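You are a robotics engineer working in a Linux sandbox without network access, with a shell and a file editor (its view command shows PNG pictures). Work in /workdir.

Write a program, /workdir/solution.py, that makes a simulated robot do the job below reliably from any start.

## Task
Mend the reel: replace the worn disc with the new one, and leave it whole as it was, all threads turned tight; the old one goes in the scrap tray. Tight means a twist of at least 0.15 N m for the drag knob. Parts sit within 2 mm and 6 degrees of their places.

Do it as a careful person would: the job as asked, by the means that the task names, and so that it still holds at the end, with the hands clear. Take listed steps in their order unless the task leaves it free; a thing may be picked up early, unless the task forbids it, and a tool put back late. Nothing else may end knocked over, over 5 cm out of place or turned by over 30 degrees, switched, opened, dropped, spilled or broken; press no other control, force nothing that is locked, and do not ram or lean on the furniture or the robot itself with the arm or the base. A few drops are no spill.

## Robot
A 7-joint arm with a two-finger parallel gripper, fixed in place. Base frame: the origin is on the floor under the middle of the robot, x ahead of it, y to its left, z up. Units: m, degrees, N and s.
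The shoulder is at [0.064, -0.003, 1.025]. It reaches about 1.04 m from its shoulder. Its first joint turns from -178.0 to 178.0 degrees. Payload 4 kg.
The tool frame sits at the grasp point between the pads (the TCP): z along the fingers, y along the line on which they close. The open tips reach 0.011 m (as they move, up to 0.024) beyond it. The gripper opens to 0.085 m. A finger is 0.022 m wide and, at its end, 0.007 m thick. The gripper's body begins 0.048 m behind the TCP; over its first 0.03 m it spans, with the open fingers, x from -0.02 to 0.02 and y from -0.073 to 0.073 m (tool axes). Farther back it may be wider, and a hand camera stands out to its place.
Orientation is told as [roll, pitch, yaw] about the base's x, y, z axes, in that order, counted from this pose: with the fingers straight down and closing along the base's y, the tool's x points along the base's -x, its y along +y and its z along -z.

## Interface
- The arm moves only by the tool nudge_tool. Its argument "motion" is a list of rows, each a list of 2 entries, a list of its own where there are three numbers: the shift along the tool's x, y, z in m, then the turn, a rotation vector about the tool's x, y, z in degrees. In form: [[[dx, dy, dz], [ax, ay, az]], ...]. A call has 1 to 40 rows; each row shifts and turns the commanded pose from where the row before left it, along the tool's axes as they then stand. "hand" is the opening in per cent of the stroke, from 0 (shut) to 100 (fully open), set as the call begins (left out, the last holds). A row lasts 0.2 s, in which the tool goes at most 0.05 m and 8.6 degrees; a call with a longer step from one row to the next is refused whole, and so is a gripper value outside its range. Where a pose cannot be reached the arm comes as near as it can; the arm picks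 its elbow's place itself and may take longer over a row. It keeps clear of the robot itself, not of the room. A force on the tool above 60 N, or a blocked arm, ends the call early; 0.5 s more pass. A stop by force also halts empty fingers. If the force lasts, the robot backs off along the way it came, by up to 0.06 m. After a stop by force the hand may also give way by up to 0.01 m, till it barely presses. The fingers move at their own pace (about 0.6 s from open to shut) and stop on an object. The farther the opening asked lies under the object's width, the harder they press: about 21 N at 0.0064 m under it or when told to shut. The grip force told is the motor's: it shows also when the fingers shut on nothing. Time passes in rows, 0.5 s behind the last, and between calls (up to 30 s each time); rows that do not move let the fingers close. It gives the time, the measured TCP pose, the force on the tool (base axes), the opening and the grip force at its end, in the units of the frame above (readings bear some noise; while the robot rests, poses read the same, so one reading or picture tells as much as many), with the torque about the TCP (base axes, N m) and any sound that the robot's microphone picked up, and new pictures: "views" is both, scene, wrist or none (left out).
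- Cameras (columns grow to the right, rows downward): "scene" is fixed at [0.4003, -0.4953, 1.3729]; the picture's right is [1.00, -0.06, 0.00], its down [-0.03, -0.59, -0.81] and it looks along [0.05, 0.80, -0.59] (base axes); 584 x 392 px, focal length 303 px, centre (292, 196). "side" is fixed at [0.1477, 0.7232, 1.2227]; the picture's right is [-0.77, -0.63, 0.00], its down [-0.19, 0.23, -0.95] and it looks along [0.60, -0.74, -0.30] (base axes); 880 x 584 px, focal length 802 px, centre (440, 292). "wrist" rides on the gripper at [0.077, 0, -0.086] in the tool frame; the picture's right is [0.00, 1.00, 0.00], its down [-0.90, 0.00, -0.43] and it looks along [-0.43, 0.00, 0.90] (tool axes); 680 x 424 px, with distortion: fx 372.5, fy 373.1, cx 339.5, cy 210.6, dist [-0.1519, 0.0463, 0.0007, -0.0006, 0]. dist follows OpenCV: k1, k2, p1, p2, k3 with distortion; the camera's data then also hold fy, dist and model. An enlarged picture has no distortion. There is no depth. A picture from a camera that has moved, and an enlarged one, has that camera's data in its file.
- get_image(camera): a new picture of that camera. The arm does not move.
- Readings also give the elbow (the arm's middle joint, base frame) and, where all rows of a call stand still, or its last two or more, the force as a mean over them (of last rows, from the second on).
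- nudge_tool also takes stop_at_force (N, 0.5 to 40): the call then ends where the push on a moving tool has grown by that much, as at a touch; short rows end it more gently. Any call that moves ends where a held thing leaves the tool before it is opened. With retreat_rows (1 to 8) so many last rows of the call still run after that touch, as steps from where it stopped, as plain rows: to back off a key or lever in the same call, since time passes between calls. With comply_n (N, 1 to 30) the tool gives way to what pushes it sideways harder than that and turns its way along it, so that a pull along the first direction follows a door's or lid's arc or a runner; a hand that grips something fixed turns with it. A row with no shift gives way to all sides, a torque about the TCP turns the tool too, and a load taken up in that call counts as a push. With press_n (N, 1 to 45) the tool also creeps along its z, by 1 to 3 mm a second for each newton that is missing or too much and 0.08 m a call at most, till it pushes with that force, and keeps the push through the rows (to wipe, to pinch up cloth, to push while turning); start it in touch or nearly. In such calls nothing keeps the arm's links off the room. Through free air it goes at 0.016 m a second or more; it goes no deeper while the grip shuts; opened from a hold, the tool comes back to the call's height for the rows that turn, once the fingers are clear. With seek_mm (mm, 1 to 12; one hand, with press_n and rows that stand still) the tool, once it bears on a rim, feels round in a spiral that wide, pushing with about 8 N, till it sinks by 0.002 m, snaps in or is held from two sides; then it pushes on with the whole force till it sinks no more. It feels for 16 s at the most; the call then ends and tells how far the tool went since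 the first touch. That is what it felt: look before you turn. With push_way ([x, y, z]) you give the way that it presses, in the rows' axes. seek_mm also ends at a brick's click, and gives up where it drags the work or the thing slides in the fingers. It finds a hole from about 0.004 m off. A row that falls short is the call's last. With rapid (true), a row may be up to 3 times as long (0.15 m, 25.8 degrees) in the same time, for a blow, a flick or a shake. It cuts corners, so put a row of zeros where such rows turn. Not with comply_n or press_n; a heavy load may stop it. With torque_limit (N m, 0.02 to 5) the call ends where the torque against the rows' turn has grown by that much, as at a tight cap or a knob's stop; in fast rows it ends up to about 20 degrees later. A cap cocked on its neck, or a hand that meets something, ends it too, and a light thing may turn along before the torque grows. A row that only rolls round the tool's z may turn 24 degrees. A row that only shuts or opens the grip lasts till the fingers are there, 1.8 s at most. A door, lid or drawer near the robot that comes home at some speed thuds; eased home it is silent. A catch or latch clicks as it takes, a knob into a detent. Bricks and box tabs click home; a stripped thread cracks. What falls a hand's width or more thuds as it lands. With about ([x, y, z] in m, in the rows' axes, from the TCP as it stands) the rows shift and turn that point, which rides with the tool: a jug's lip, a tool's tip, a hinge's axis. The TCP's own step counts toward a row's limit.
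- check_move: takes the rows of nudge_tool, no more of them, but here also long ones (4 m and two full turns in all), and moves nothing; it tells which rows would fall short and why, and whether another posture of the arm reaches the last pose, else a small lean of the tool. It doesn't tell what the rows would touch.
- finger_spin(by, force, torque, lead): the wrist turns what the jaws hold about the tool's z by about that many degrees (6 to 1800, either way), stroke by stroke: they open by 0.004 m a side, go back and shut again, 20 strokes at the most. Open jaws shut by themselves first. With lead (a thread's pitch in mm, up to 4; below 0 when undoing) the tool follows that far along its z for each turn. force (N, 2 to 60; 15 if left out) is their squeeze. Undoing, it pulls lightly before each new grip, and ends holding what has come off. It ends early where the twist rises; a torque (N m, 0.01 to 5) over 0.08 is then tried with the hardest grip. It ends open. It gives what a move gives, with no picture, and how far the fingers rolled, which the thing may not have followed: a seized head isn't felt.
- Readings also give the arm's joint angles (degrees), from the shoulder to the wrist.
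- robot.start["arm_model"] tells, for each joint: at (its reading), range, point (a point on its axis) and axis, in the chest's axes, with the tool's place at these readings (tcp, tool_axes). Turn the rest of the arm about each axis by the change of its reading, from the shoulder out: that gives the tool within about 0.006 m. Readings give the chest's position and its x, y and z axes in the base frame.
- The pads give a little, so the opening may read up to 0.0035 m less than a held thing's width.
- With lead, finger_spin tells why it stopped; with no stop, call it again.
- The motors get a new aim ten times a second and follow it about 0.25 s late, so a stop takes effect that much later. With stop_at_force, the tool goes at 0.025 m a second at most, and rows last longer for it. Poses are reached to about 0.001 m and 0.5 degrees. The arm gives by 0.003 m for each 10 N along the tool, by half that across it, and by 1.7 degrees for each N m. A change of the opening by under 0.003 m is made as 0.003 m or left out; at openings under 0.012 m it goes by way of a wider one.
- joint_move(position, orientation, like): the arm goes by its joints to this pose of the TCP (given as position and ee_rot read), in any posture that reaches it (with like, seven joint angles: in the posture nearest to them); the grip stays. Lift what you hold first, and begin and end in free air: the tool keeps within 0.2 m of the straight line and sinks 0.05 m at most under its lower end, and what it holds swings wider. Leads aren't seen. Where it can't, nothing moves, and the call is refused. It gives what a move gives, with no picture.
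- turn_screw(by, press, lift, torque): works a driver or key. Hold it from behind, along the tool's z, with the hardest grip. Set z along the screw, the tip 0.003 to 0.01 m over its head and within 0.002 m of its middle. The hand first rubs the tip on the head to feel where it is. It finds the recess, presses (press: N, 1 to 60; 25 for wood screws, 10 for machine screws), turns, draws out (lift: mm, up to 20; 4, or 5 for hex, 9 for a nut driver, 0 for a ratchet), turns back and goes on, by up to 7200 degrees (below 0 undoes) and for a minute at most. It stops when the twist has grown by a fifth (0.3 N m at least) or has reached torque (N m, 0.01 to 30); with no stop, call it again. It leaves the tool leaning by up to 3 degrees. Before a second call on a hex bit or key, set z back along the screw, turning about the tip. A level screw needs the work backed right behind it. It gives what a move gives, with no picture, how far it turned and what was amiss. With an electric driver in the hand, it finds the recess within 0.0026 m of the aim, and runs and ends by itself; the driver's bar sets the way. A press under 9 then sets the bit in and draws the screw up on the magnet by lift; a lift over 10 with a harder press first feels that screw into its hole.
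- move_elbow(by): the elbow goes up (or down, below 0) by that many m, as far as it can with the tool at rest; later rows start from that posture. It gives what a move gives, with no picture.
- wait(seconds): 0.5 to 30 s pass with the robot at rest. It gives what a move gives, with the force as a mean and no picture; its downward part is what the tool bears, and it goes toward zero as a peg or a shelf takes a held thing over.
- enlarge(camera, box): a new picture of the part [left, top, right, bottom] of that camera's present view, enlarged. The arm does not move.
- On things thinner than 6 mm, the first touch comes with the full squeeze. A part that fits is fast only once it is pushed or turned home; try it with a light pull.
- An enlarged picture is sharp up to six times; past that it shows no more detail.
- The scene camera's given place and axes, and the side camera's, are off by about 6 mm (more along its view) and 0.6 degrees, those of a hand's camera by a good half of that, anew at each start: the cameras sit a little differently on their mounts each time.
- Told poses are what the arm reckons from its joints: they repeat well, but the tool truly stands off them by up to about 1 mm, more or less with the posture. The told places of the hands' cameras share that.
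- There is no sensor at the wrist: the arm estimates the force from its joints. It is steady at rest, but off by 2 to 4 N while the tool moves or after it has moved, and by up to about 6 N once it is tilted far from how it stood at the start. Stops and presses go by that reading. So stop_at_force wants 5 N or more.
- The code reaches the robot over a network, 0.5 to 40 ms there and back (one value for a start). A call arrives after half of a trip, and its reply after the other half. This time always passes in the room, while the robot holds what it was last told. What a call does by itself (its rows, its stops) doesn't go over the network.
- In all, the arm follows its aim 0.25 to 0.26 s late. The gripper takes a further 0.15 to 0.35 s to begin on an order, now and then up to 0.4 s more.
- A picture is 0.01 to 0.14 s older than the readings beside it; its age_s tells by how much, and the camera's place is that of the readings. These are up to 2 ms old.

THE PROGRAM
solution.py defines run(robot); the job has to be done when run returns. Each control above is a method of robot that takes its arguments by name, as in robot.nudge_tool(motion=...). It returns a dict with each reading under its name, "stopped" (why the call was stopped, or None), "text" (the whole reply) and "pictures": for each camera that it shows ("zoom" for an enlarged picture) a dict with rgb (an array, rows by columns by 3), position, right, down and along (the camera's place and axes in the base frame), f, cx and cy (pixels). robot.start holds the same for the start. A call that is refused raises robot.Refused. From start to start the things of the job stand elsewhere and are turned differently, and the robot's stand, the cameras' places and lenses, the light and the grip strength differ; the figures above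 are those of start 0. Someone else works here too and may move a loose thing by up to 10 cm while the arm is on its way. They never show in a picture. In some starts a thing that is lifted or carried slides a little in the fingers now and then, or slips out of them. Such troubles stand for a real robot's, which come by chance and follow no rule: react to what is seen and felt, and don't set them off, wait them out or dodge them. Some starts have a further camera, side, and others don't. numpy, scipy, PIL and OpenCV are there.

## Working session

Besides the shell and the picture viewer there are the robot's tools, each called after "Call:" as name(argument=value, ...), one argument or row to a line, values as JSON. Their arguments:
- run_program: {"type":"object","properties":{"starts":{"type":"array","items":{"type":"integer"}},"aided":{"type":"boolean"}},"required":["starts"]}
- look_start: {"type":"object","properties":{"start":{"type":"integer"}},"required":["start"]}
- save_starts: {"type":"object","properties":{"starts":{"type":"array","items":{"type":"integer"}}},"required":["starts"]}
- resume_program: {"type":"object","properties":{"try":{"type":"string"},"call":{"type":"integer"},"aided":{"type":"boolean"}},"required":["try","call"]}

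Start 0 reads:
time: 0.0
position: [0.3366, 0.3131, 1.1034]
ee_rot: [-0.1, 0.0, -0.2]
wrist_force: [0.0, -0.1, 0.0]
ft_torque: [0.01, 0.0, 0.01]
opening: 0.0851
grip_force: 0.1
joint angles: [49.9, 14.3, 2.0, 79.3, -0.5, 86.5, 132.0]
elbow: [0.131, 0.076, 1.432]
chest position: [-0.0001, -0.0001, 1.0248]
chest axes: [[1.0, -0.0004, 0.0], [0.0004, 1.0, 0.0], [0.0, 0.0, 1.0]]
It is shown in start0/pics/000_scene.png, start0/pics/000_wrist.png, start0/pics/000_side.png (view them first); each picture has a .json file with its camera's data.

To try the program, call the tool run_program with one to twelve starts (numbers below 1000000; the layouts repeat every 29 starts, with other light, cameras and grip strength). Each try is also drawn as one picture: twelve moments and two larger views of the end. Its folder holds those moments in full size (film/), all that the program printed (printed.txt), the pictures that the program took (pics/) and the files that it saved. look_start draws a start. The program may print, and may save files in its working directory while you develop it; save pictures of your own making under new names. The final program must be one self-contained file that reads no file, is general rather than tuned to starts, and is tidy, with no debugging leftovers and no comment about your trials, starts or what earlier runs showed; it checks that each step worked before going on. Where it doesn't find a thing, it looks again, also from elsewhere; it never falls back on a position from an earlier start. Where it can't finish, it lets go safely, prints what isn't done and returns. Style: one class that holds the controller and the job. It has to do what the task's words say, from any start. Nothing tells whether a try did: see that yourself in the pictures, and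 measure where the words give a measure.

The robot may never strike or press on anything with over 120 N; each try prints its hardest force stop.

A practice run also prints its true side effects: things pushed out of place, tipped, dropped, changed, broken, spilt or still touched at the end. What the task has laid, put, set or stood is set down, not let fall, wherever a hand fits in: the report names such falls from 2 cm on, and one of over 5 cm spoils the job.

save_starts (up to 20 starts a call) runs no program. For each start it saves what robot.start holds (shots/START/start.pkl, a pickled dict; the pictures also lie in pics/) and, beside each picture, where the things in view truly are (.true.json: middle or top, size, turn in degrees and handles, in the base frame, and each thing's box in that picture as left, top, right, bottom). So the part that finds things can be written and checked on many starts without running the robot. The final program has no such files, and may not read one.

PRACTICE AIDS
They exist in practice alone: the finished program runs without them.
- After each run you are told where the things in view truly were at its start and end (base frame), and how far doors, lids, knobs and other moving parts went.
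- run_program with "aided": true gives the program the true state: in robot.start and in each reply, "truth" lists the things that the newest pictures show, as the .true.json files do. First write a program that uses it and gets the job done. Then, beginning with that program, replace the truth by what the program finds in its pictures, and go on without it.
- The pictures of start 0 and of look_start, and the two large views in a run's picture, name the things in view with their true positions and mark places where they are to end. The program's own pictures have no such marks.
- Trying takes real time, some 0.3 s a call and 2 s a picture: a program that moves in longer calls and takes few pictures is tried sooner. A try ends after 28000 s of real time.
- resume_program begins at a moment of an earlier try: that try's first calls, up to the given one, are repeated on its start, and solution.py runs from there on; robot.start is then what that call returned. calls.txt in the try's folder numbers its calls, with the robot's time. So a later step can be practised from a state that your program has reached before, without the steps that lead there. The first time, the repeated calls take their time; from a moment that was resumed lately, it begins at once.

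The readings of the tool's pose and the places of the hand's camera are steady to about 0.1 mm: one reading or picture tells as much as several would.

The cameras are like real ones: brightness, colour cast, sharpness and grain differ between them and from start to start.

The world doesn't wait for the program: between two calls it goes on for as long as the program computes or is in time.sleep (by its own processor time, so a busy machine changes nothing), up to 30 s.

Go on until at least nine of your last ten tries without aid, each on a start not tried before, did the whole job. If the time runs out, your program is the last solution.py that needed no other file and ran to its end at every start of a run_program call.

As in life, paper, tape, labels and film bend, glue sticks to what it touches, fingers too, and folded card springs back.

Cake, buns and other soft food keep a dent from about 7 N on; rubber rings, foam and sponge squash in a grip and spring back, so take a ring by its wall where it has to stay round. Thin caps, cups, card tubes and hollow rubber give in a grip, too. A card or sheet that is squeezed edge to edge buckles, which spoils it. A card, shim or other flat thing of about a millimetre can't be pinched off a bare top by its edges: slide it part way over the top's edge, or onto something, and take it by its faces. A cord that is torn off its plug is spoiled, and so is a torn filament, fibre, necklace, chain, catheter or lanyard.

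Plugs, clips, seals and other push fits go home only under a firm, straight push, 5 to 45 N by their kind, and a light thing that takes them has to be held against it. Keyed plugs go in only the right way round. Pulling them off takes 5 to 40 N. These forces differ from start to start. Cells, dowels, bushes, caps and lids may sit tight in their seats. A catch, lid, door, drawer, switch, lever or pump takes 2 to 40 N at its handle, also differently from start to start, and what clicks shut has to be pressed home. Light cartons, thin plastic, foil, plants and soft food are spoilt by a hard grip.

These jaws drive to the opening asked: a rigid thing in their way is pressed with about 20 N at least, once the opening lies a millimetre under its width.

```bash
cd /workdir; ls -laR . | head -50; cat start0/pics/*.json; nproc; free -g; python3 -c "import cv2, scipy, numpy; print(cv2.__version__, scipy.__version__, numpy.__version__)"; python3 --version; pip list 2>/dev/null
```

```text
.:
total 16
drwxr-xr-x  4 agent agent 4096 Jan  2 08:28 .
drwxr-xr-x 22 root  root  4096 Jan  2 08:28 ..
drwxr-xr-x  2 agent agent 4096 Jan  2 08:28 pics
drwxr-xr-x  3 agent agent 4096 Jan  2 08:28 start0

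./pics:
total 8
drwxr-xr-x 2 agent agent 4096 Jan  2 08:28 .
drwxr-xr-x 4 agent agent 4096 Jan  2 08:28 ..

./start0:
total 12
drwxr-xr-x 3 agent agent 4096 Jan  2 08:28 .
drwxr-xr-x 4 agent agent 4096 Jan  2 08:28 ..
drwxr-xr-x 2 agent agent 4096 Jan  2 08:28 pics

./start0/pics:
total 1464
drwxr-xr-x 2 agent agent   4096 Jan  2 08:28 .
drwxr-xr-x 3 agent agent   4096 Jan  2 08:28 ..
-rw-r--r-- 1 agent agent    199 Jan  1  1970 000_scene.json
-rw-r--r-- 1 agent agent 362453 Jan  1  1970 000_scene.png
-rw-r--r-- 1 agent agent    198 Jan  1  1970 000_side.json
-rw-r--r-- 1 agent agent 800595 Jan  1  1970 000_side.png
-rw-r--r-- 1 agent agent    274 Jan  1  1970 000_wrist.json
-rw-r--r-- 1 agent agent 308808 Jan  1  1970 000_wrist.png
{"position": [0.4003, -0.4953, 1.3729], "right": [0.9983, -0.0585, 0.0], "down": [-0.0346, -0.5911, -0.8058], "along": [0.0471, 0.8045, -0.5921], "f": 302.7, "cx": 292.0, "cy": 196.0, "age_s": 0.029}{"position": [0.1477, 0.7232, 1.2227], "right": [-0.7741, -0.6331, 0.0], "down": [-0.192, 0.2347, -0.9529], "along": [0.6033, -0.7376, -0.3032], "f": 802.3, "cx": 440.0, "cy": 292.0, "age_s": 0.043}{"position": [0.2598, 0.3135, 1.1886], "right": [0.0036, 1.0, -0.0018], "down": [0.9019, -0.0024, 0.432], "along": [0.432, -0.0031, -0.9019], "f": 372.5, "cx": 339.5, "cy": 210.6, "fy": 373.1, "dist": [-0.1519, 0.0463, 0.0007, -0.0006, 0], "model": "radial", "age_s": 0.031}2
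               total        used        free      shared  buff/cache   available
Mem:               3           0           3           0           0           3
Swap:              0           0           0
4.12.0 1.16.1 2.3.5
Python 3.13.15
```

View /workdir/start0/pics/000_scene.png

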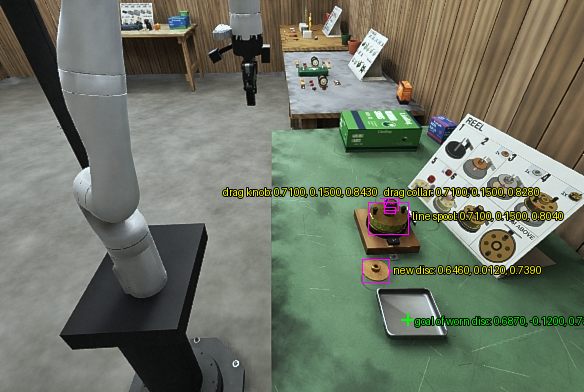

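View /workdir/start0/pics/000_wrist.png

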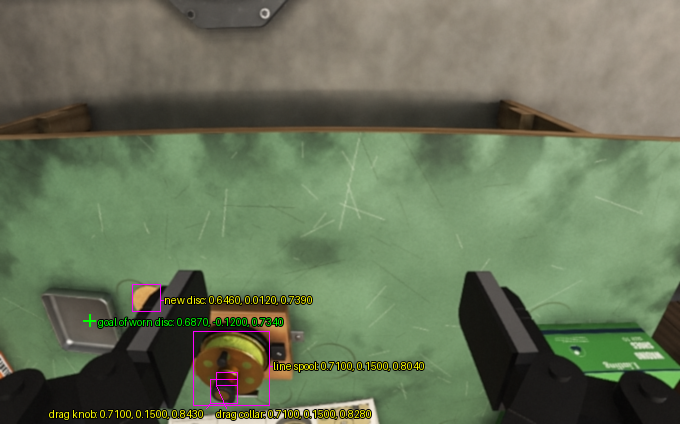

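View /workdir/start0/pics/000_side.png

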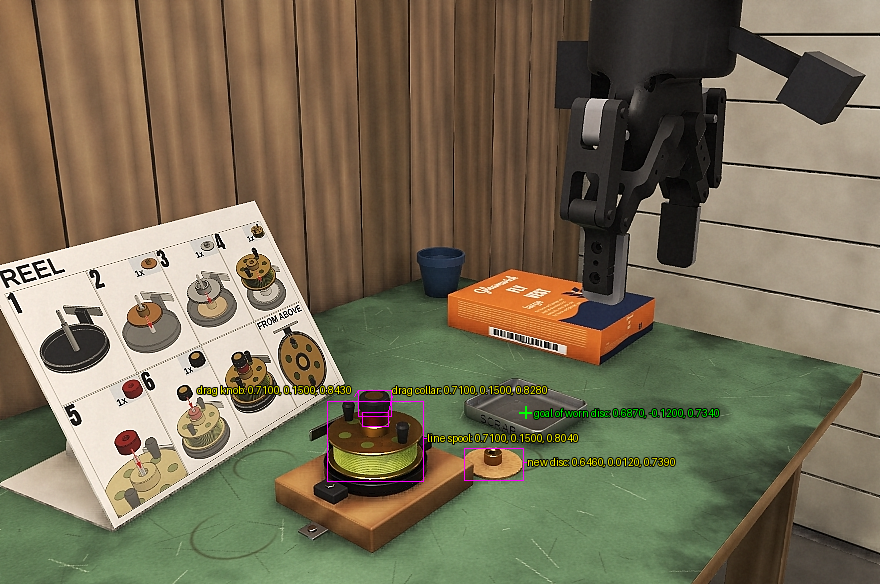

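Call:
save_starts(
  starts=[0,1,2,3,4,5,6,7,8,9,10,11,12,13,14,15,16,17,18,19],
)

```text
shots/0: start.pkl, pics/000_scene.true.json, pics/000_wrist.true.json, pics/000_side.true.json
shots/1: start.pkl, pics/000_scene.true.json, pics/000_wrist.true.json, pics/000_side.true.json
shots/2: start.pkl, pics/000_scene.true.json, pics/000_wrist.true.json, pics/000_side.true.json
shots/3: start.pkl, pics/000_scene.true.json, pics/000_wrist.true.json, pics/000_side.true.json
shots/4: start.pkl, pics/000_scene.true.json, pics/000_wrist.true.json, pics/000_side.true.json
shots/5: start.pkl, pics/000_scene.true.json, pics/000_wrist.true.json, pics/000_side.true.json
shots/6: start.pkl, pics/000_scene.true.json, pics/000_wrist.true.json, pics/000_side.true.json
shots/7: start.pkl, pics/000_scene.true.json, pics/000_wrist.true.json, pics/000_side.true.json
shots/8: start.pkl, pics/000_scene.true.json, pics/000_wrist.true.json, pics/000_side.true.json
shots/9: start.pkl, pics/000_scene.true.json, pics/000_wrist.true.json, pics/000_side.true.json
shots/10: start.pkl, pics/000_scene.true.json, pics/000_wrist.true.json, pics/000_side.true.json
shots/11: start.pkl, pics/000_scene.true.json, pics/000_wrist.true.json, pics/000_side.true.json
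shots/12: start.pkl, pics/000_scene.true.json, pics/000_wrist.true.json, pics/000_side.true.json
shots/13: start.pkl, pics/000_scene.true.json, pics/000_wrist.true.json, pics/000_side.true.json
shots/14: start.pkl, pics/000_scene.true.json, pics/000_wrist.true.json, pics/000_side.true.json
shots/15: start.pkl, pics/000_scene.true.json, pics/000_wrist.true.json, pics/000_side.true.json
shots/16: start.pkl, pics/000_scene.true.json, pics/000_wrist.true.json, pics/000_side.true.json
shots/17: start.pkl, pics/000_scene.true.json, pics/000_wrist.true.json, pics/000_side.true.json
shots/18: start.pkl, pics/000_scene.true.json, pics/000_wrist.true.json, pics/000_side.true.json
shots/19: start.pkl, pics/000_scene.true.json, pics/000_wrist.true.json, pics/000_side.true.json
```

```bash
cd /workdir; ls -R shots | head -40; cat shots/0/pics/*.true.json
```

```text
shots:
0
1
10
11
12
13
14
15
16
17
18
19
2
3
4
5
6
7
8
9

shots/0:
pics
start.pkl

shots/0/pics:
000_scene.json
000_scene.png
000_scene.true.json
000_side.json
000_side.png
000_side.true.json
000_wrist.json
000_wrist.png
000_wrist.true.json

shots/1:
pics
start.pkl
{"time_s": 0.0, "things": [{"name": "new disc", "centre": [0.646, 0.012, 0.739], "size": [0.072, 0.068, 0.018], "yaw": -160.0, "tilt": 0, "foot_top_z": [0.73, 0.747], "box": [362, 259, 389, 282]}, {"name": "line spool", "centre": [0.71, 0.15, 0.804], "size": [0.106, 0.101, 0.053], "yaw": -90.0, "tilt": 0, "foot_top_z": [0.778, 0.831], "box": [368, 202, 408, 234]}, {"name": "drag collar", "centre": [0.71, 0.15, 0.828], "size": [0.028, 0.027, 0.012], "yaw": -90.0, "tilt": 0, "foot_top_z": [0.822, 0.834], "box": [384, 207, 395, 213]}, {"name": "drag knob", "centre": [0.71, 0.15, 0.843], "size": [0.034, 0.034, 0.018], "yaw": -90.0, "tilt": 0, "foot_top_z": [0.834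, 0.852], "box": [384, 198, 398, 210]}, {"name": "scrap tray", "top": [0.687, -0.12, 0.734], "size": [0.12, 0.11], "yaw": 177.0}]}{"time_s": 0.0, "things": [{"name": "new disc", "centre": [0.646, 0.012, 0.739], "size": [0.072, 0.068, 0.018], "yaw": -160.0, "tilt": 0, "foot_top_z": [0.73, 0.747], "box": [464, 448, 523, 480]}, {"name": "line spool", "centre": [0.71, 0.15, 0.804], "size": [0.106, 0.101, 0.053], "yaw": -90.0, "tilt": 0, "foot_top_z": [0.778, 0.831], "box": [327, 401, 423, 481]}, {"name": "drag collar", "centre": [0.71, 0.15, 0.828], "size": [0.028, 0.027, 0.012], "yaw": -90.0, "tilt": 0, "foot_top_z": [0.822, 0.834], "box": [362, 412, 388, 426]}, {"name": "drag knob", "centre": [0.71, 0.15, 0.843], "size": [0.034, 0.034, 0.018], "yaw": -90.0, "tilt": 0, "foot_top_z": [0.834, 0.852], "box": [358, 390, 391, 416]}, {"name": "scrap tray", "top": [0.687, -0.12, 0.734], "size": [0.12, 0.11], "yaw": 177.0}]}{"time_s": 0.0, "things": [{"name": "new disc", "centre": [0.646, 0.012, 0.739], "size": [0.072, 0.068, 0.018], "yaw": -160.0, "tilt": 0, "foot_top_z": [0.73, 0.747], "box": [132, 284, 160, 311]}, {"name": "line spool", "centre": [0.71, 0.15, 0.804], "size": [0.106, 0.101, 0.053], "yaw": -90.0, "tilt": 0, "foot_top_z": [0.778, 0.831], "box": [193, 331, 269, 405]}, {"name": "drag collar", "centre": [0.71, 0.15, 0.828], "size": [0.028, 0.027, 0.012], "yaw": -90.0, "tilt": 0, "foot_top_z": [0.822, 0.834], "box": [216, 372, 237, 385]}, {"name": "drag knob", "centre": [0.71, 0.15, 0.843], "size": [0.034, 0.034, 0.018], "yaw": -90.0, "tilt": 0, "foot_top_z": [0.834, 0.852], "box": [210, 379, 237, 403]}, {"name": "scrap tray", "top": [0.687, -0.12, 0.734], "size": [0.12, 0.11], "yaw": 177.0}]}
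```

Call:
save_starts(
  starts=[20,21,22,23,24,25,26,27,28,29,30,31,32,33,34,35,36,37,38,39],
)

```text
shots/20: start.pkl, pics/000_scene.true.json, pics/000_wrist.true.json, pics/000_side.true.json
shots/21: start.pkl, pics/000_scene.true.json, pics/000_wrist.true.json, pics/000_side.true.json
shots/22: start.pkl, pics/000_scene.true.json, pics/000_wrist.true.json, pics/000_side.true.json
shots/23: start.pkl, pics/000_scene.true.json, pics/000_wrist.true.json, pics/000_side.true.json
shots/24: start.pkl, pics/000_scene.true.json, pics/000_wrist.true.json, pics/000_side.true.json
shots/25: start.pkl, pics/000_scene.true.json, pics/000_wrist.true.json, pics/000_side.true.json
shots/26: start.pkl, pics/000_scene.true.json, pics/000_wrist.true.json, pics/000_side.true.json
shots/27: start.pkl, pics/000_scene.true.json, pics/000_wrist.true.json, pics/000_side.true.json
shots/28: start.pkl, pics/000_scene.true.json, pics/000_wrist.true.json, pics/000_side.true.json
shots/29: start.pkl, pics/000_scene.true.json, pics/000_wrist.true.json, pics/000_side.true.json
shots/30: start.pkl, pics/000_scene.true.json, pics/000_wrist.true.json, pics/000_side.true.json
shots/31: start.pkl, pics/000_scene.true.json, pics/000_wrist.true.json, pics/000_side.true.json
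shots/32: start.pkl, pics/000_scene.true.json, pics/000_wrist.true.json, pics/000_side.true.json
shots/33: start.pkl, pics/000_scene.true.json, pics/000_wrist.true.json, pics/000_side.true.json
shots/34: start.pkl, pics/000_scene.true.json, pics/000_wrist.true.json, pics/000_side.true.json
shots/35: start.pkl, pics/000_scene.true.json, pics/000_wrist.true.json, pics/000_side.true.json
shots/36: start.pkl, pics/000_scene.true.json, pics/000_wrist.true.json, pics/000_side.true.json
shots/37: start.pkl, pics/000_scene.true.json, pics/000_wrist.true.json, pics/000_side.true.json
shots/38: start.pkl, pics/000_scene.true.json, pics/000_wrist.true.json, pics/000_side.true.json
shots/39: start.pkl, pics/000_scene.true.json, pics/000_wrist.true.json, pics/000_side.true.json
```

```bash
cd /workdir; cat > /tmp/a.py <<'E'
import pickle, json, numpy as np, glob
s=pickle.load(open('shots/0/start.pkl','rb'))
for k,v in s.items():
    if k=='pictures':
        for c,p in v.items(): print(c,{a:(b if a!='rgb' else b.shape) for a,b in p.items()})
    else: print(k,v)
for i in range(40):
    s=pickle.load(open(f'shots/{i}/start.pkl','rb'))
    T={}
    for f in glob.glob(f'shots/{i}/pics/*.true.json'):
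        for t in json.load(open(f))['things']: T[t['name']]=t
    print(i,np.round(s['position'],3),s['ee_rot'],list(s['pictures']), [ (p['rgb'].shape[:2],round(p['f'])) for p in s['pictures'].values()])
    for n,t in T.items(): print('    ',n,t.get('centre',t.get('top')),t['size'],t['yaw'],t.get('foot_top_z'))
E
python3 /tmp/a.py
```

```text
stopped None
text time: 0.0
position: [0.3366, 0.3131, 1.1034]
ee_rot: [-0.1, 0.0, -0.2]
wrist_force: [0.0, -0.1, 0.0]
ft_torque: [0.01, 0.0, 0.01]
opening: 0.0851
grip_force: 0.1
joint angles: [49.9, 14.3, 2.0, 79.3, -0.5, 86.5, 132.0]
elbow: [0.131, 0.076, 1.432]
chest position: [-0.0001, -0.0001, 1.0248]
chest axes: [[1.0, -0.0004, 0.0], [0.0004, 1.0, 0.0], [0.0, 0.0, 1.0]]
time 0.0
position [0.3366, 0.3131, 1.1034]
ee_rot [-0.1, 0.0, -0.2]
wrist_force [0.0, -0.1, 0.0]
ft_torque [0.01, 0.0, 0.01]
opening 0.0851
grip_force 0.1
joint angles [49.9, 14.3, 2.0, 79.3, -0.5, 86.5, 132.0]
elbow [0.131, 0.076, 1.432]
chest position [-0.0001, -0.0001, 1.0248]
chest axes [[1.0, -0.0004, 0.0], [0.0004, 1.0, 0.0], [0.0, 0.0, 1.0]]
scene {'position': array([ 0.4003, -0.4953,  1.3729]), 'right': array([ 0.9983, -0.0585,  0.    ]), 'down': array([-0.0346, -0.5911, -0.8058]), 'along': array([ 0.0471,  0.8045, -0.5921]), 'f': 302.7, 'cx': 292.0, 'cy': 196.0, 'age_s': 0.029, 'rgb': (392, 584, 3)}
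wrist {'position': array([0.2598, 0.3135, 1.1886]), 'right': array([ 0.0036,  1.    , -0.0018]), 'down': array([ 0.9019, -0.0024,  0.432 ]), 'along': array([ 0.432 , -0.0031, -0.9019]), 'f': 372.5, 'cx': 339.5, 'cy': 210.6, 'fy': 373.1, 'dist': array([-0.1519,  0.0463,  0.0007, -0.0006,  0.    ]), 'model': 'radial', 'age_s': 0.031, 'rgb': (424, 680, 3)}
side {'position': array([0.1477, 0.7232, 1.2227]), 'right': array([-0.7741, -0.6331,  0.    ]), 'down': array([-0.192 ,  0.2347, -0.9529]), 'along': array([ 0.6033, -0.7376, -0.3032]), 'f': 802.3, 'cx': 440.0, 'cy': 292.0, 'age_s': 0.043, 'rgb': (584, 880, 3)}
arm_model {'at': [49.9, 14.32, 2.04, 79.26, -0.47, 86.47, 131.98], 'range': [[-175.0, 175.0], [-126.0, 126.0], [-175.0, 175.0], [2.0, 145.0], [-175.0, 175.0], [-117.0, 117.0], [-175.0, 175.0]], 'point': [[0.06, 0.0, -0.1284], [0.0641, -0.0035, 0.0], [0.1025, 0.0322, 0.2038], [0.1313, 0.0763, 0.4076], [0.2661, 0.2349, 0.3946], [0.3368, 0.3135, 0.388], [0.3367, 0.3134, 0.2205]], 'axis': [[0.0, 0.0, 1.0], [-0.7649, 0.6441, 0.0], [-0.1594, -0.1892, -0.9689], [-0.7422, 0.6701, -0.0088], [-0.6693, -0.7404, 0.0623], [-0.7419, 0.6705, -0.0007], [0.0, 0.001, 1.0]], 'slides': [False, False, False, False, False, False, False], 'tcp': [0.3367, 0.3133, 0.0785], 'tool_axes': [[-1.0, 0.0023, 0.0], [0.0023, 1.0, -0.001], [0.0, -0.001, -1.0]]}
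0 [0.337 0.313 1.103] [-0.1, 0.0, -0.2] ['scene', 'wrist', 'side'] [((392, 584), 303), ((424, 680), 372), ((584, 880), 802)]
     new disc [0.646, 0.012, 0.739] [0.072, 0.068, 0.018] -160.0 [0.73, 0.747]
     line spool [0.71, 0.15, 0.804] [0.106, 0.101, 0.053] -90.0 [0.778, 0.831]
     drag collar [0.71, 0.15, 0.828] [0.028, 0.027, 0.012] -90.0 [0.822, 0.834]
     drag knob [0.71, 0.15, 0.843] [0.034, 0.034, 0.018] -90.0 [0.834, 0.852]
     scrap tray [0.687, -0.12, 0.734] [0.12, 0.11] 177.0 None
1 [ 0.457 -0.052  1.128] [0.0, 0.0, -0.1] ['scene', 'wrist', 'side'] [((392, 584), 226), ((424, 680), 372), ((584, 880), 802)]
     new disc [0.678, 0.027, 0.739] [0.072, 0.068, 0.018] -80.0 [0.73, 0.747]
     ratchet plate [0.61, 0.2, 0.778] [0.08, 0.076, 0.016] -90.0 [0.77, 0.786]
     line spool [0.61, 0.2, 0.804] [0.106, 0.101, 0.053] -90.0 [0.778, 0.831]
     drag collar [0.61, 0.2, 0.828] [0.028, 0.027, 0.012] -90.0 [0.822, 0.834]
     drag knob [0.61, 0.2, 0.843] [0.034, 0.034, 0.018] -90.0 [0.834, 0.852]
     scrap tray [0.68, -0.13, 0.734] [0.12, 0.11] -90.0 None
2 [0.376 0.009 1.125] [0.2, -0.1, -0.2] ['scene', 'wrist', 'side'] [((392, 584), 203), ((424, 680), 372), ((584, 880), 802)]
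     new disc [0.697, -0.062, 0.739] [0.072, 0.068, 0.018] -86.0 [0.73, 0.747]
     line spool [0.66, 0.15, 0.804] [0.106, 0.101, 0.053] -90.0 [0.778, 0.831]
     drag collar [0.66, 0.15, 0.828] [0.028, 0.027, 0.012] -90.0 [0.822, 0.834]
     drag knob [0.66, 0.15, 0.843] [0.034, 0.034, 0.018] -90.0 [0.834, 0.852]
     scrap tray [0.73, -0.18, 0.734] [0.12, 0.11] -90.0 None
3 [ 0.476 -0.262  1.073] [0.0, 0.0, -0.1] ['scene', 'wrist', 'side'] [((392, 584), 246), ((424, 680), 372), ((584, 880), 802)]
     new disc [0.492, -0.04, 0.739] [0.072, 0.068, 0.018] -54.0 [0.73, 0.747]
     ratchet plate [0.56, 0.15, 0.778] [0.08, 0.076, 0.016] -90.0 [0.77, 0.786]
     line spool [0.56, 0.15, 0.804] [0.106, 0.101, 0.053] -90.0 [0.778, 0.831]
     drag collar [0.56, 0.15, 0.828] [0.028, 0.027, 0.012] -90.0 [0.822, 0.834]
     drag knob [0.56, 0.15, 0.843] [0.034, 0.034, 0.018] -90.0 [0.834, 0.852]
     scrap tray [0.63, -0.18, 0.741] [0.13, 0.12, 0.022] -90.0 [0.73, 0.752]
     fishing vest box [0.7, -0.445, 0.76] [0.21, 0.3, 0.06] -88.0 [0.73, 0.79]
4 [0.38  0.187 1.124] [0.0, 0.0, -0.1] ['scene', 'wrist', 'side'] [((392, 584), 221), ((424, 680), 372), ((584, 880), 802)]
     new disc [0.703, -0.091, 0.739] [0.072, 0.068, 0.018] 8.0 [0.73, 0.747]
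     ratchet plate [0.71, 0.1, 0.778] [0.08, 0.076, 0.016] -90.0 [0.77, 0.786]
     line spool [0.71, 0.1, 0.804] [0.106, 0.101, 0.053] -90.0 [0.778, 0.831]
     drag collar [0.71, 0.1, 0.828] [0.028, 0.027, 0.012] -90.0 [0.822, 0.834]
     drag knob [0.71, 0.1, 0.843] [0.034, 0.034, 0.018] -90.0 [0.834, 0.852]
     scrap tray [0.78, -0.23, 0.734] [0.12, 0.11] -90.0 None
5 [0.37  0.273 1.099] [0.0, 0.0, -0.1] ['scene', 'wrist', 'side'] [((392, 584), 272), ((424, 680), 372), ((584, 880), 802)]
     new disc [0.548, 0.052, 0.739] [0.072, 0.068, 0.018] 128.0 [0.73, 0.747]
     line spool [0.66, 0.2, 0.804] [0.106, 0.101, 0.053] -90.0 [0.778, 0.831]
     drag collar [0.66, 0.2, 0.828] [0.028, 0.027, 0.012] -90.0 [0.822, 0.834]
     drag knob [0.66, 0.2, 0.843] [0.034, 0.034, 0.018] -90.0 [0.834, 0.852]
     scrap tray [0.73, -0.13, 0.734] [0.12, 0.11] -90.0 None
6 [0.459 0.032 1.092] [0.0, -0.1, 0.0] ['scene', 'wrist', 'side'] [((392, 584), 236), ((424, 680), 372), ((584, 880), 764)]
     new disc [0.745, -0.08, 0.739] [0.072, 0.068, 0.018] -140.0 [0.73, 0.747]
     line spool [0.71, 0.1, 0.804] [0.106, 0.101, 0.053] -90.0 [0.778, 0.831]
     drag collar [0.71, 0.1, 0.828] [0.028, 0.027, 0.012] -90.0 [0.822, 0.834]
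     drag knob [0.71, 0.1, 0.843] [0.034, 0.034, 0.018] -90.0 [0.834, 0.852]
     scrap tray [0.78, -0.23, 0.734] [0.12, 0.11] -90.0 None
7 [0.284 0.247 1.139] [0.0, 0.0, -0.1] ['scene', 'wrist', 'side'] [((392, 584), 244), ((424, 680), 372), ((584, 880), 802)]
     new disc [0.648, -0.071, 0.739] [0.072, 0.068, 0.018] -28.0 [0.73, 0.747]
     ratchet plate [0.71, 0.1, 0.778] [0.08, 0.076, 0.016] -90.0 [0.77, 0.786]
     line spool [0.71, 0.1, 0.804] [0.106, 0.101, 0.053] -90.0 [0.778, 0.831]
     drag collar [0.71, 0.1, 0.828] [0.028, 0.027, 0.012] -90.0 [0.822, 0.834]
     drag knob [0.71, 0.1, 0.843] [0.034, 0.034, 0.018] -90.0 [0.834, 0.852]
     worn disc [0.71, 0.1, 0.775] [0.072, 0.068, 0.018] -90.0 [0.766, 0.783]
     scrap tray [0.78, -0.23, 0.734] [0.12, 0.11] -90.0 None
8 [0.42  0.186 1.119] [0.0, 0.0, -0.1] ['scene', 'wrist', 'side'] [((392, 584), 221), ((424, 680), 372), ((584, 880), 802)]
     new disc [0.627, 0.022, 0.739] [0.072, 0.068, 0.018] 112.0 [0.73, 0.747]
     line spool [0.66, 0.2, 0.804] [0.106, 0.101, 0.053] -90.0 [0.778, 0.831]
     drag collar [0.66, 0.2, 0.828] [0.028, 0.027, 0.012] -90.0 [0.822, 0.834]
     drag knob [0.66, 0.2, 0.843] [0.034, 0.034, 0.018] -90.0 [0.834, 0.852]
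     scrap tray [0.73, -0.13, 0.734] [0.12, 0.11] -90.0 None
9 [ 0.436 -0.145  1.114] [0.1, -0.1, 0.1] ['scene', 'wrist', 'side'] [((392, 584), 304), ((424, 680), 372), ((584, 880), 802)]
     new disc [0.465, -0.05, 0.739] [0.072, 0.068, 0.018] 18.0 [0.73, 0.747]
     ratchet plate [0.56, 0.1, 0.778] [0.08, 0.076, 0.016] -90.0 [0.77, 0.786]
     line spool [0.56, 0.1, 0.804] [0.106, 0.101, 0.053] -90.0 [0.778, 0.831]
     drag collar [0.56, 0.1, 0.828] [0.028, 0.027, 0.012] -90.0 [0.822, 0.834]
     drag knob [0.56, 0.1, 0.843] [0.034, 0.034, 0.018] -90.0 [0.834, 0.852]
     scrap tray [0.63, -0.23, 0.741] [0.13, 0.12, 0.022] -90.0 [0.73, 0.752]
10 [ 0.446 -0.112  1.089] [0.0, 0.0, 0.0] ['scene', 'wrist', 'side'] [((392, 584), 221), ((424, 680), 372), ((584, 880), 802)]
     new disc [0.699, -0.037, 0.739] [0.072, 0.068, 0.018] -177.0 [0.73, 0.747]
     line spool [0.66, 0.15, 0.804] [0.106, 0.101, 0.053] -90.0 [0.778, 0.831]
     drag collar [0.66, 0.15, 0.828] [0.028, 0.027, 0.012] -90.0 [0.822, 0.834]
     drag knob [0.66, 0.15, 0.843] [0.034, 0.034, 0.018] -90.0 [0.834, 0.852]
     scrap tray [0.73, -0.18, 0.734] [0.12, 0.11] -90.0 None
11 [ 0.367 -0.277  1.14 ] [0.0, -0.1, 0.0] ['scene', 'wrist', 'side'] [((392, 584), 274), ((424, 680), 372), ((584, 880), 746)]
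     new disc [0.654, -0.108, 0.739] [0.072, 0.068, 0.018] 53.0 [0.73, 0.747]
     ratchet plate [0.61, 0.05, 0.778] [0.08, 0.076, 0.016] -90.0 [0.77, 0.786]
     line spool [0.61, 0.05, 0.804] [0.106, 0.101, 0.053] -90.0 [0.778, 0.831]
     drag collar [0.61, 0.05, 0.828] [0.028, 0.027, 0.012] -90.0 [0.822, 0.834]
     drag knob [0.61, 0.05, 0.843] [0.034, 0.034, 0.018] -90.0 [0.834, 0.852]
     scrap tray [0.68, -0.28, 0.734] [0.12, 0.11] -90.0 None
12 [0.409 0.21  1.118] [0.0, 0.0, 0.1] ['scene', 'wrist', 'side'] [((392, 584), 267), ((424, 680), 372), ((584, 880), 802)]
     new disc [0.721, -0.046, 0.739] [0.072, 0.068, 0.018] -135.0 [0.73, 0.747]
     line spool [0.66, 0.15, 0.804] [0.106, 0.101, 0.053] -90.0 [0.778, 0.831]
     drag collar [0.66, 0.15, 0.828] [0.028, 0.027, 0.012] -90.0 [0.822, 0.834]
     drag knob [0.66, 0.15, 0.843] [0.034, 0.034, 0.018] -90.0 [0.834, 0.852]
     scrap tray [0.73, -0.18, 0.734] [0.12, 0.11] -90.0 None
13 [0.298 0.349 1.049] [-0.1, 0.0, 0.0] ['scene', 'wrist', 'side'] [((392, 584), 245), ((424, 680), 372), ((584, 880), 730)]
     new disc [0.584, -0.087, 0.739] [0.072, 0.068, 0.018] -75.0 [0.73, 0.747]
     ratchet plate [0.66, 0.2, 0.778] [0.08, 0.076, 0.016] -90.0 [0.77, 0.786]
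     line spool [0.66, 0.2, 0.804] [0.106, 0.101, 0.053] -90.0 [0.778, 0.831]
     drag collar [0.66, 0.2, 0.828] [0.028, 0.027, 0.012] -90.0 [0.822, 0.834]
     drag knob [0.66, 0.2, 0.843] [0.034, 0.034, 0.018] -90.0 [0.834, 0.852]
     scrap tray [0.73, -0.13, 0.734] [0.12, 0.11] -90.0 None
14 [0.349 0.352 1.053] [0.0, 0.0, -0.1] ['scene', 'wrist', 'side'] [((392, 584), 278), ((424, 680), 372), ((584, 880), 802)]
     new disc [0.692, 0.077, 0.739] [0.072, 0.068, 0.018] 46.0 [0.73, 0.747]
     ratchet plate [0.61, 0.2, 0.778] [0.08, 0.076, 0.016] -90.0 [0.77, 0.786]
     line spool [0.61, 0.2, 0.804] [0.106, 0.101, 0.053] -90.0 [0.778, 0.831]
     drag collar [0.61, 0.2, 0.828] [0.028, 0.027, 0.012] -90.0 [0.822, 0.834]
     drag knob [0.61, 0.2, 0.843] [0.034, 0.034, 0.018] -90.0 [0.834, 0.852]
     scrap tray [0.51, -0.049, 0.734] [0.12, 0.11] -114.0 None
15 [0.287 0.242 1.128] [0.0, 0.0, 0.0] ['scene', 'wrist', 'side'] [((392, 584), 299), ((424, 680), 372), ((584, 880), 715)]
     new disc [0.668, -0.026, 0.739] [0.072, 0.068, 0.018] 89.0 [0.73, 0.747]
     ratchet plate [0.56, 0.15, 0.778] [0.08, 0.076, 0.016] -90.0 [0.77, 0.786]
     line spool [0.56, 0.15, 0.804] [0.106, 0.101, 0.053] -90.0 [0.778, 0.831]
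     drag collar [0.56, 0.15, 0.828] [0.028, 0.027, 0.012] -90.0 [0.822, 0.834]
     drag knob [0.56, 0.15, 0.843] [0.034, 0.034, 0.018] -90.0 [0.834, 0.852]
     scrap tray [0.63, -0.18, 0.734] [0.12, 0.11] -90.0 None
16 [ 0.446 -0.11   1.096] [-0.1, 0.1, 0.0] ['scene', 'wrist', 'side'] [((392, 584), 272), ((424, 680), 372), ((584, 880), 802)]
     new disc [0.647, 0.065, 0.739] [0.072, 0.068, 0.018] 65.0 [0.73, 0.747]
     ratchet plate [0.61, 0.25, 0.778] [0.08, 0.076, 0.016] -90.0 [0.77, 0.786]
     line spool [0.61, 0.25, 0.804] [0.106, 0.101, 0.053] -90.0 [0.778, 0.831]
     drag collar [0.61, 0.25, 0.828] [0.028, 0.027, 0.012] -90.0 [0.822, 0.834]
     drag knob [0.61, 0.25, 0.843] [0.034, 0.034, 0.018] -90.0 [0.834, 0.852]
     worn disc [0.61, 0.25, 0.775] [0.072, 0.068, 0.018] -90.0 [0.766, 0.783]
     scrap tray [0.68, -0.08, 0.741] [0.13, 0.12, 0.022] -90.0 [0.73, 0.752]
17 [ 0.426 -0.171  1.086] [0.0, 0.0, 0.0] ['scene', 'wrist', 'side'] [((392, 584), 239), ((424, 680), 372), ((584, 880), 802)]
     new disc [0.625, 0.035, 0.739] [0.072, 0.068, 0.018] 14.0 [0.73, 0.747]
     line spool [0.56, 0.2, 0.804] [0.106, 0.101, 0.053] -90.0 [0.778, 0.831]
     drag collar [0.56, 0.2, 0.828] [0.028, 0.027, 0.012] -90.0 [0.822, 0.834]
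     drag knob [0.56, 0.2, 0.843] [0.034, 0.034, 0.018] -90.0 [0.834, 0.852]
     scrap tray [0.63, -0.13, 0.741] [0.13, 0.12, 0.022] -90.0 [0.73, 0.752]
18 [ 0.282 -0.25   1.127] [0.0, 0.0, 0.0] ['scene', 'wrist', 'side'] [((392, 584), 298), ((424, 680), 372), ((584, 880), 802)]
     new disc [0.546, -0.088, 0.739] [0.072, 0.068, 0.018] 168.0 [0.73, 0.747]
     ratchet plate [0.61, 0.1, 0.778] [0.08, 0.076, 0.016] -90.0 [0.77, 0.786]
     line spool [0.61, 0.1, 0.804] [0.106, 0.101, 0.053] -90.0 [0.778, 0.831]
     drag collar [0.61, 0.1, 0.828] [0.028, 0.027, 0.012] -90.0 [0.822, 0.834]
     drag knob [0.61, 0.1, 0.843] [0.034, 0.034, 0.018] -90.0 [0.834, 0.852]
     scrap tray [0.68, -0.23, 0.734] [0.12, 0.11] -90.0 None
19 [ 0.447 -0.107  1.109] [0.0, 0.0, 0.0] ['scene', 'wrist', 'side'] [((392, 584), 254), ((424, 680), 372), ((584, 880), 802)]
     new disc [0.507, -0.07, 0.739] [0.072, 0.068, 0.018] -154.0 [0.73, 0.747]
     ratchet plate [0.66, 0.15, 0.778] [0.08, 0.076, 0.016] -90.0 [0.77, 0.786]
     line spool [0.66, 0.15, 0.804] [0.106, 0.101, 0.053] -90.0 [0.778, 0.831]
     drag collar [0.66, 0.15, 0.828] [0.028, 0.027, 0.012] -90.0 [0.822, 0.834]
     drag knob [0.66, 0.15, 0.843] [0.034, 0.034, 0.018] -90.0 [0.834, 0.852]
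     scrap tray [0.73, -0.18, 0.734] [0.12, 0.11] -90.0 None
20 [ 0.35  -0.265  1.039] [0.0, 0.0, -0.1] ['scene', 'wrist', 'side'] [((392, 584), 246), ((424, 680), 372), ((584, 880), 802)]
     new disc [0.525, -0.125, 0.739] [0.072, 0.068, 0.018] 157.0 [0.73, 0.747]
     ratchet plate [0.61, 0.1, 0.778] [0.08, 0.076, 0.016] -90.0 [0.77, 0.786]
     line spool [0.61, 0.1, 0.804] [0.106, 0.101, 0.053] -90.0 [0.778, 0.831]
     drag collar [0.61, 0.1, 0.828] [0.028, 0.027, 0.012] -90.0 [0.822, 0.834]
     drag knob [0.61, 0.1, 0.843] [0.034, 0.034, 0.018] -90.0 [0.834, 0.852]
     scrap tray [0.68, -0.23, 0.741] [0.13, 0.12, 0.022] -90.0 [0.73, 0.752]
21 [0.353 0.294 1.047] [0.1, 0.0, 0.0] ['scene', 'wrist', 'side'] [((392, 584), 286), ((424, 680), 372), ((584, 880), 802)]
     new disc [0.697, 0.025, 0.739] [0.072, 0.068, 0.018] -7.0 [0.73, 0.747]
     line spool [0.71, 0.2, 0.804] [0.106, 0.101, 0.053] -90.0 [0.778, 0.831]
     drag collar [0.71, 0.2, 0.828] [0.028, 0.027, 0.012] -90.0 [0.822, 0.834]
     drag knob [0.71, 0.2, 0.843] [0.034, 0.034, 0.018] -90.0 [0.834, 0.852]
     scrap tray [0.78, -0.13, 0.734] [0.12, 0.11] -90.0 None
22 [ 0.466 -0.057  1.1  ] [0.0, 0.0, 0.0] ['scene', 'wrist', 'side'] [((392, 584), 286), ((424, 680), 372), ((584, 880), 802)]
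     new disc [0.593, -0.083, 0.739] [0.072, 0.068, 0.018] 129.0 [0.73, 0.747]
     ratchet plate [0.61, 0.1, 0.778] [0.08, 0.076, 0.016] -90.0 [0.77, 0.786]
     line spool [0.61, 0.1, 0.804] [0.106, 0.101, 0.053] -90.0 [0.778, 0.831]
     drag collar [0.61, 0.1, 0.828] [0.028, 0.027, 0.012] -90.0 [0.822, 0.834]
     drag knob [0.61, 0.1, 0.843] [0.034, 0.034, 0.018] -90.0 [0.834, 0.852]
     worn disc [0.61, 0.1, 0.775] [0.072, 0.068, 0.018] -90.0 [0.766, 0.783]
     scrap tray [0.68, -0.23, 0.734] [0.12, 0.11] -90.0 None
23 [0.319 0.274 1.067] [0.1, 0.0, 0.0] ['scene', 'wrist', 'side'] [((392, 584), 244), ((424, 680), 372), ((584, 880), 802)]
     new disc [0.617, 0.097, 0.739] [0.072, 0.068, 0.018] -19.0 [0.73, 0.747]
     ratchet plate [0.61, 0.25, 0.778] [0.08, 0.076, 0.016] -90.0 [0.77, 0.786]
     line spool [0.61, 0.25, 0.804] [0.106, 0.101, 0.053] -90.0 [0.778, 0.831]
     drag collar [0.61, 0.25, 0.828] [0.028, 0.027, 0.012] -90.0 [0.822, 0.834]
     drag knob [0.61, 0.25, 0.843] [0.034, 0.034, 0.018] -90.0 [0.834, 0.852]
     worn disc [0.61, 0.25, 0.775] [0.072, 0.068, 0.018] -90.0 [0.766, 0.783]
     scrap tray [0.68, -0.08, 0.734] [0.12, 0.11] -90.0 None
24 [ 0.46  -0.008  1.079] [0.0, 0.0, -0.1] ['scene', 'wrist', 'side'] [((392, 584), 225), ((424, 680), 372), ((584, 880), 795)]
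     new disc [0.699, 0.052, 0.739] [0.072, 0.068, 0.018] 0.0 [0.73, 0.747]
     ratchet plate [0.61, 0.2, 0.778] [0.08, 0.076, 0.016] -90.0 [0.77, 0.786]
     line spool [0.61, 0.2, 0.804] [0.106, 0.101, 0.053] -90.0 [0.778, 0.831]
     drag collar [0.61, 0.2, 0.828] [0.028, 0.027, 0.012] -90.0 [0.822, 0.834]
     drag knob [0.61, 0.2, 0.843] [0.034, 0.034, 0.018] -90.0 [0.834, 0.852]
     scrap tray [0.68, -0.13, 0.741] [0.13, 0.12, 0.022] -90.0 [0.73, 0.752]
25 [0.39  0.249 1.096] [-0.1, -0.1, 0.0] ['scene', 'wrist', 'side'] [((392, 584), 247), ((424, 680), 372), ((584, 880), 698)]
     new disc [0.685, -0.086, 0.739] [0.072, 0.068, 0.018] -5.0 [0.73, 0.747]
     ratchet plate [0.61, 0.1, 0.778] [0.08, 0.076, 0.016] -90.0 [0.77, 0.786]
     line spool [0.61, 0.1, 0.804] [0.106, 0.101, 0.053] -90.0 [0.778, 0.831]
     drag collar [0.61, 0.1, 0.828] [0.028, 0.027, 0.012] -90.0 [0.822, 0.834]
     drag knob [0.61, 0.1, 0.843] [0.034, 0.034, 0.018] -90.0 [0.834, 0.852]
     scrap tray [0.68, -0.23, 0.734] [0.12, 0.11] -90.0 None
26 [ 0.478 -0.139  1.091] [-0.1, 0.0, 0.0] ['scene', 'wrist', 'side'] [((392, 584), 289), ((424, 680), 372), ((584, 880), 802)]
     new disc [0.674, -0.132, 0.739] [0.072, 0.068, 0.018] 141.0 [0.73, 0.747]
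     ratchet plate [0.66, 0.05, 0.778] [0.08, 0.076, 0.016] -90.0 [0.77, 0.786]
     line spool [0.66, 0.05, 0.804] [0.106, 0.101, 0.053] -90.0 [0.778, 0.831]
     drag collar [0.66, 0.05, 0.828] [0.028, 0.027, 0.012] -90.0 [0.822, 0.834]
     drag knob [0.66, 0.05, 0.843] [0.034, 0.034, 0.018] -90.0 [0.834, 0.852]
     worn disc [0.66, 0.05, 0.775] [0.072, 0.068, 0.018] -90.0 [0.766, 0.783]
     scrap tray [0.73, -0.28, 0.734] [0.12, 0.11] -90.0 None
27 [ 0.442 -0.063  1.072] [0.0, -0.1, -0.1] ['scene', 'wrist', 'side'] [((392, 584), 286), ((424, 680), 372), ((584, 880), 802)]
     new disc [0.566, -0.036, 0.739] [0.072, 0.068, 0.018] 23.0 [0.73, 0.747]
     line spool [0.56, 0.15, 0.804] [0.106, 0.101, 0.053] -90.0 [0.778, 0.831]
     drag collar [0.56, 0.15, 0.828] [0.028, 0.027, 0.012] -90.0 [0.822, 0.834]
     drag knob [0.56, 0.15, 0.843] [0.034, 0.034, 0.018] -90.0 [0.834, 0.852]
     scrap tray [0.63, -0.18, 0.741] [0.13, 0.12, 0.022] -90.0 [0.73, 0.752]
28 [0.374 0.293 1.044] [0.0, 0.0, 0.0] ['scene', 'wrist', 'side'] [((392, 584), 250), ((424, 680), 372), ((584, 880), 802)]
     new disc [0.486, -0.002, 0.739] [0.072, 0.068, 0.018] 40.0 [0.73, 0.747]
     ratchet plate [0.61, 0.2, 0.778] [0.08, 0.076, 0.016] -90.0 [0.77, 0.786]
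     line spool [0.61, 0.2, 0.804] [0.106, 0.101, 0.053] -90.0 [0.778, 0.831]
     drag collar [0.61, 0.2, 0.828] [0.028, 0.027, 0.012] -90.0 [0.822, 0.834]
     drag knob [0.61, 0.2, 0.843] [0.034, 0.034, 0.018] -90.0 [0.834, 0.852]
     scrap tray [0.68, -0.13, 0.734] [0.12, 0.11] -90.0 None
29 [0.394 0.236 1.124] [0.0, 0.0, -0.1] ['scene', 'wrist', 'side'] [((392, 584), 256), ((424, 680), 372), ((584, 880), 706)]
     new disc [0.646, 0.012, 0.739] [0.072, 0.068, 0.018] -160.0 [0.73, 0.747]
     ratchet plate [0.71, 0.15, 0.778] [0.08, 0.076, 0.016] -90.0 [0.77, 0.786]
     line spool [0.71, 0.15, 0.804] [0.106, 0.101, 0.053] -90.0 [0.778, 0.831]
     drag collar [0.71, 0.15, 0.828] [0.028, 0.027, 0.012] -90.0 [0.822, 0.834]
     drag knob [0.71, 0.15, 0.843] [0.034, 0.034, 0.018] -90.0 [0.834, 0.852]
     scrap tray [0.687, -0.12, 0.734] [0.12, 0.11] 177.0 None
30 [ 0.455 -0.067  1.126] [0.0, -0.1, 0.0] ['scene', 'wrist', 'side'] [((392, 584), 283), ((424, 680), 372), ((584, 880), 802)]
     new disc [0.678, 0.027, 0.739] [0.072, 0.068, 0.018] -80.0 [0.73, 0.747]
     ratchet plate [0.61, 0.2, 0.778] [0.08, 0.076, 0.016] -90.0 [0.77, 0.786]
     line spool [0.61, 0.2, 0.804] [0.106, 0.101, 0.053] -90.0 [0.778, 0.831]
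     drag collar [0.61, 0.2, 0.828] [0.028, 0.027, 0.012] -90.0 [0.822, 0.834]
     drag knob [0.61, 0.2, 0.843] [0.034, 0.034, 0.018] -90.0 [0.834, 0.852]
     scrap tray [0.68, -0.13, 0.734] [0.12, 0.11] -90.0 None
31 [ 0.424 -0.178  1.063] [0.0, 0.1, 0.0] ['scene', 'wrist', 'side'] [((392, 584), 278), ((424, 680), 372), ((584, 880), 802)]
     new disc [0.697, -0.062, 0.739] [0.072, 0.068, 0.018] -86.0 [0.73, 0.747]
     ratchet plate [0.66, 0.15, 0.778] [0.08, 0.076, 0.016] -90.0 [0.77, 0.786]
     line spool [0.66, 0.15, 0.804] [0.106, 0.101, 0.053] -90.0 [0.778, 0.831]
     drag collar [0.66, 0.15, 0.828] [0.028, 0.027, 0.012] -90.0 [0.822, 0.834]
     drag knob [0.66, 0.15, 0.843] [0.034, 0.034, 0.018] -90.0 [0.834, 0.852]
     scrap tray [0.73, -0.18, 0.741] [0.13, 0.12, 0.022] -90.0 [0.73, 0.752]
32 [0.482 0.161 1.044] [-0.2, 0.1, 0.0] ['scene', 'wrist', 'side'] [((392, 584), 261), ((424, 680), 372), ((584, 880), 802)]
     new disc [0.492, -0.04, 0.739] [0.072, 0.068, 0.018] -54.0 [0.73, 0.747]
     ratchet plate [0.56, 0.15, 0.778] [0.08, 0.076, 0.016] -90.0 [0.77, 0.786]
     line spool [0.56, 0.15, 0.804] [0.106, 0.101, 0.053] -90.0 [0.778, 0.831]
     drag collar [0.56, 0.15, 0.828] [0.028, 0.027, 0.012] -90.0 [0.822, 0.834]
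     drag knob [0.56, 0.15, 0.843] [0.034, 0.034, 0.018] -90.0 [0.834, 0.852]
     worn disc [0.56, 0.15, 0.775] [0.072, 0.068, 0.018] -90.0 [0.766, 0.783]
     scrap tray [0.63, -0.18, 0.734] [0.12, 0.11] -90.0 None
     leaflet [0.843, 0.153, 0.863] [0.42, 0.193, 0.265] -82.0 [0.73, 0.995]
33 [ 0.458 -0.035  1.101] [0.1, -0.1, -0.1] ['scene', 'wrist', 'side'] [((392, 584), 228), ((424, 680), 372), ((584, 880), 802)]
     new disc [0.703, -0.091, 0.739] [0.072, 0.068, 0.018] 8.0 [0.73, 0.747]
     ratchet plate [0.71, 0.1, 0.778] [0.08, 0.076, 0.016] -90.0 [0.77, 0.786]
     line spool [0.71, 0.1, 0.804] [0.106, 0.101, 0.053] -90.0 [0.778, 0.831]
     drag collar [0.71, 0.1, 0.828] [0.028, 0.027, 0.012] -90.0 [0.822, 0.834]
     drag knob [0.71, 0.1, 0.843] [0.034, 0.034, 0.018] -90.0 [0.834, 0.852]
     scrap tray [0.78, -0.23, 0.734] [0.12, 0.11] -90.0 None
34 [0.414 0.199 1.108] [0.1, 0.0, -0.2] ['scene', 'wrist', 'side'] [((392, 584), 290), ((424, 680), 372), ((584, 880), 802)]
     new disc [0.548, 0.052, 0.739] [0.072, 0.068, 0.018] 128.0 [0.73, 0.747]
     line spool [0.66, 0.2, 0.804] [0.106, 0.101, 0.053] -90.0 [0.778, 0.831]
     drag collar [0.66, 0.2, 0.828] [0.028, 0.027, 0.012] -90.0 [0.822, 0.834]
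     drag knob [0.66, 0.2, 0.843] [0.034, 0.034, 0.018] -90.0 [0.834, 0.852]
     scrap tray [0.73, -0.13, 0.734] [0.12, 0.11] -90.0 None
35 [ 0.453 -0.075  1.049] [0.1, -0.1, -0.1] ['scene', 'wrist', 'side'] [((392, 584), 219), ((424, 680), 372), ((584, 880), 802)]
     new disc [0.745, -0.081, 0.739] [0.072, 0.068, 0.018] -140.0 [0.73, 0.747]
     line spool [0.71, 0.1, 0.804] [0.106, 0.101, 0.053] -90.0 [0.778, 0.831]
     drag collar [0.71, 0.1, 0.828] [0.028, 0.027, 0.012] -90.0 [0.822, 0.834]
     drag knob [0.71, 0.1, 0.843] [0.034, 0.034, 0.018] -90.0 [0.834, 0.852]
     scrap tray [0.78, -0.23, 0.734] [0.12, 0.11] -90.0 None
36 [ 0.429 -0.166  1.06 ] [0.0, 0.0, -0.1] ['scene', 'wrist', 'side'] [((392, 584), 222), ((424, 680), 372), ((584, 880), 802)]
     new disc [0.648, -0.071, 0.739] [0.072, 0.068, 0.018] -28.0 [0.73, 0.747]
     line spool [0.71, 0.1, 0.804] [0.106, 0.101, 0.053] -90.0 [0.778, 0.831]
     drag collar [0.71, 0.1, 0.828] [0.028, 0.027, 0.012] -90.0 [0.822, 0.834]
     drag knob [0.71, 0.1, 0.843] [0.034, 0.034, 0.018] -90.0 [0.834, 0.852]
     scrap tray [0.78, -0.23, 0.734] [0.12, 0.11] -90.0 None
37 [0.372 0.055 1.135] [0.0, 0.0, -0.1] ['scene', 'wrist', 'side'] [((392, 584), 268), ((424, 680), 372), ((584, 880), 802)]
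     new disc [0.627, 0.022, 0.739] [0.072, 0.068, 0.018] 112.0 [0.73, 0.747]
     line spool [0.66, 0.2, 0.804] [0.106, 0.101, 0.053] -90.0 [0.778, 0.831]
     drag collar [0.66, 0.2, 0.828] [0.028, 0.027, 0.012] -90.0 [0.822, 0.834]
     drag knob [0.66, 0.2, 0.843] [0.034, 0.034, 0.018] -90.0 [0.834, 0.852]
     scrap tray [0.73, -0.13, 0.734] [0.12, 0.11] -90.0 None
38 [ 0.426 -0.337  1.064] [-0.1, 0.0, 0.0] ['scene', 'wrist', 'side'] [((392, 584), 228), ((424, 680), 372), ((584, 880), 802)]
     new disc [0.465, -0.05, 0.739] [0.072, 0.068, 0.018] 18.0 [0.73, 0.747]
     ratchet plate [0.56, 0.1, 0.778] [0.08, 0.076, 0.016] -90.0 [0.77, 0.786]
     line spool [0.56, 0.1, 0.804] [0.106, 0.101, 0.053] -90.0 [0.778, 0.831]
     drag collar [0.56, 0.1, 0.828] [0.028, 0.027, 0.012] -90.0 [0.822, 0.834]
     drag knob [0.56, 0.1, 0.843] [0.034, 0.034, 0.018] -90.0 [0.834, 0.852]
     scrap tray [0.63, -0.23, 0.741] [0.13, 0.12, 0.022] -90.0 [0.73, 0.752]
     fishing vest box [0.7, -0.495, 0.76] [0.21, 0.3, 0.06] -88.0 [0.73, 0.79]
39 [ 0.332 -0.286  1.071] [-0.1, -0.1, 0.1] ['scene', 'wrist', 'side'] [((392, 584), 229), ((424, 680), 372), ((584, 880), 767)]
     new disc [0.699, -0.037, 0.739] [0.072, 0.068, 0.018] -177.0 [0.73, 0.747]
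     ratchet plate [0.66, 0.15, 0.778] [0.08, 0.076, 0.016] -90.0 [0.77, 0.786]
     line spool [0.66, 0.15, 0.804] [0.106, 0.101, 0.053] -90.0 [0.778, 0.831]
     drag collar [0.66, 0.15, 0.828] [0.028, 0.027, 0.012] -90.0 [0.822, 0.834]
     drag knob [0.66, 0.15, 0.843] [0.034, 0.034, 0.018] -90.0 [0.834, 0.852]
     worn disc [0.66, 0.15, 0.775] [0.072, 0.068, 0.018] -90.0 [0.766, 0.783]
     scrap tray [0.73, -0.18, 0.734] [0.12, 0.11] -90.0 None
```

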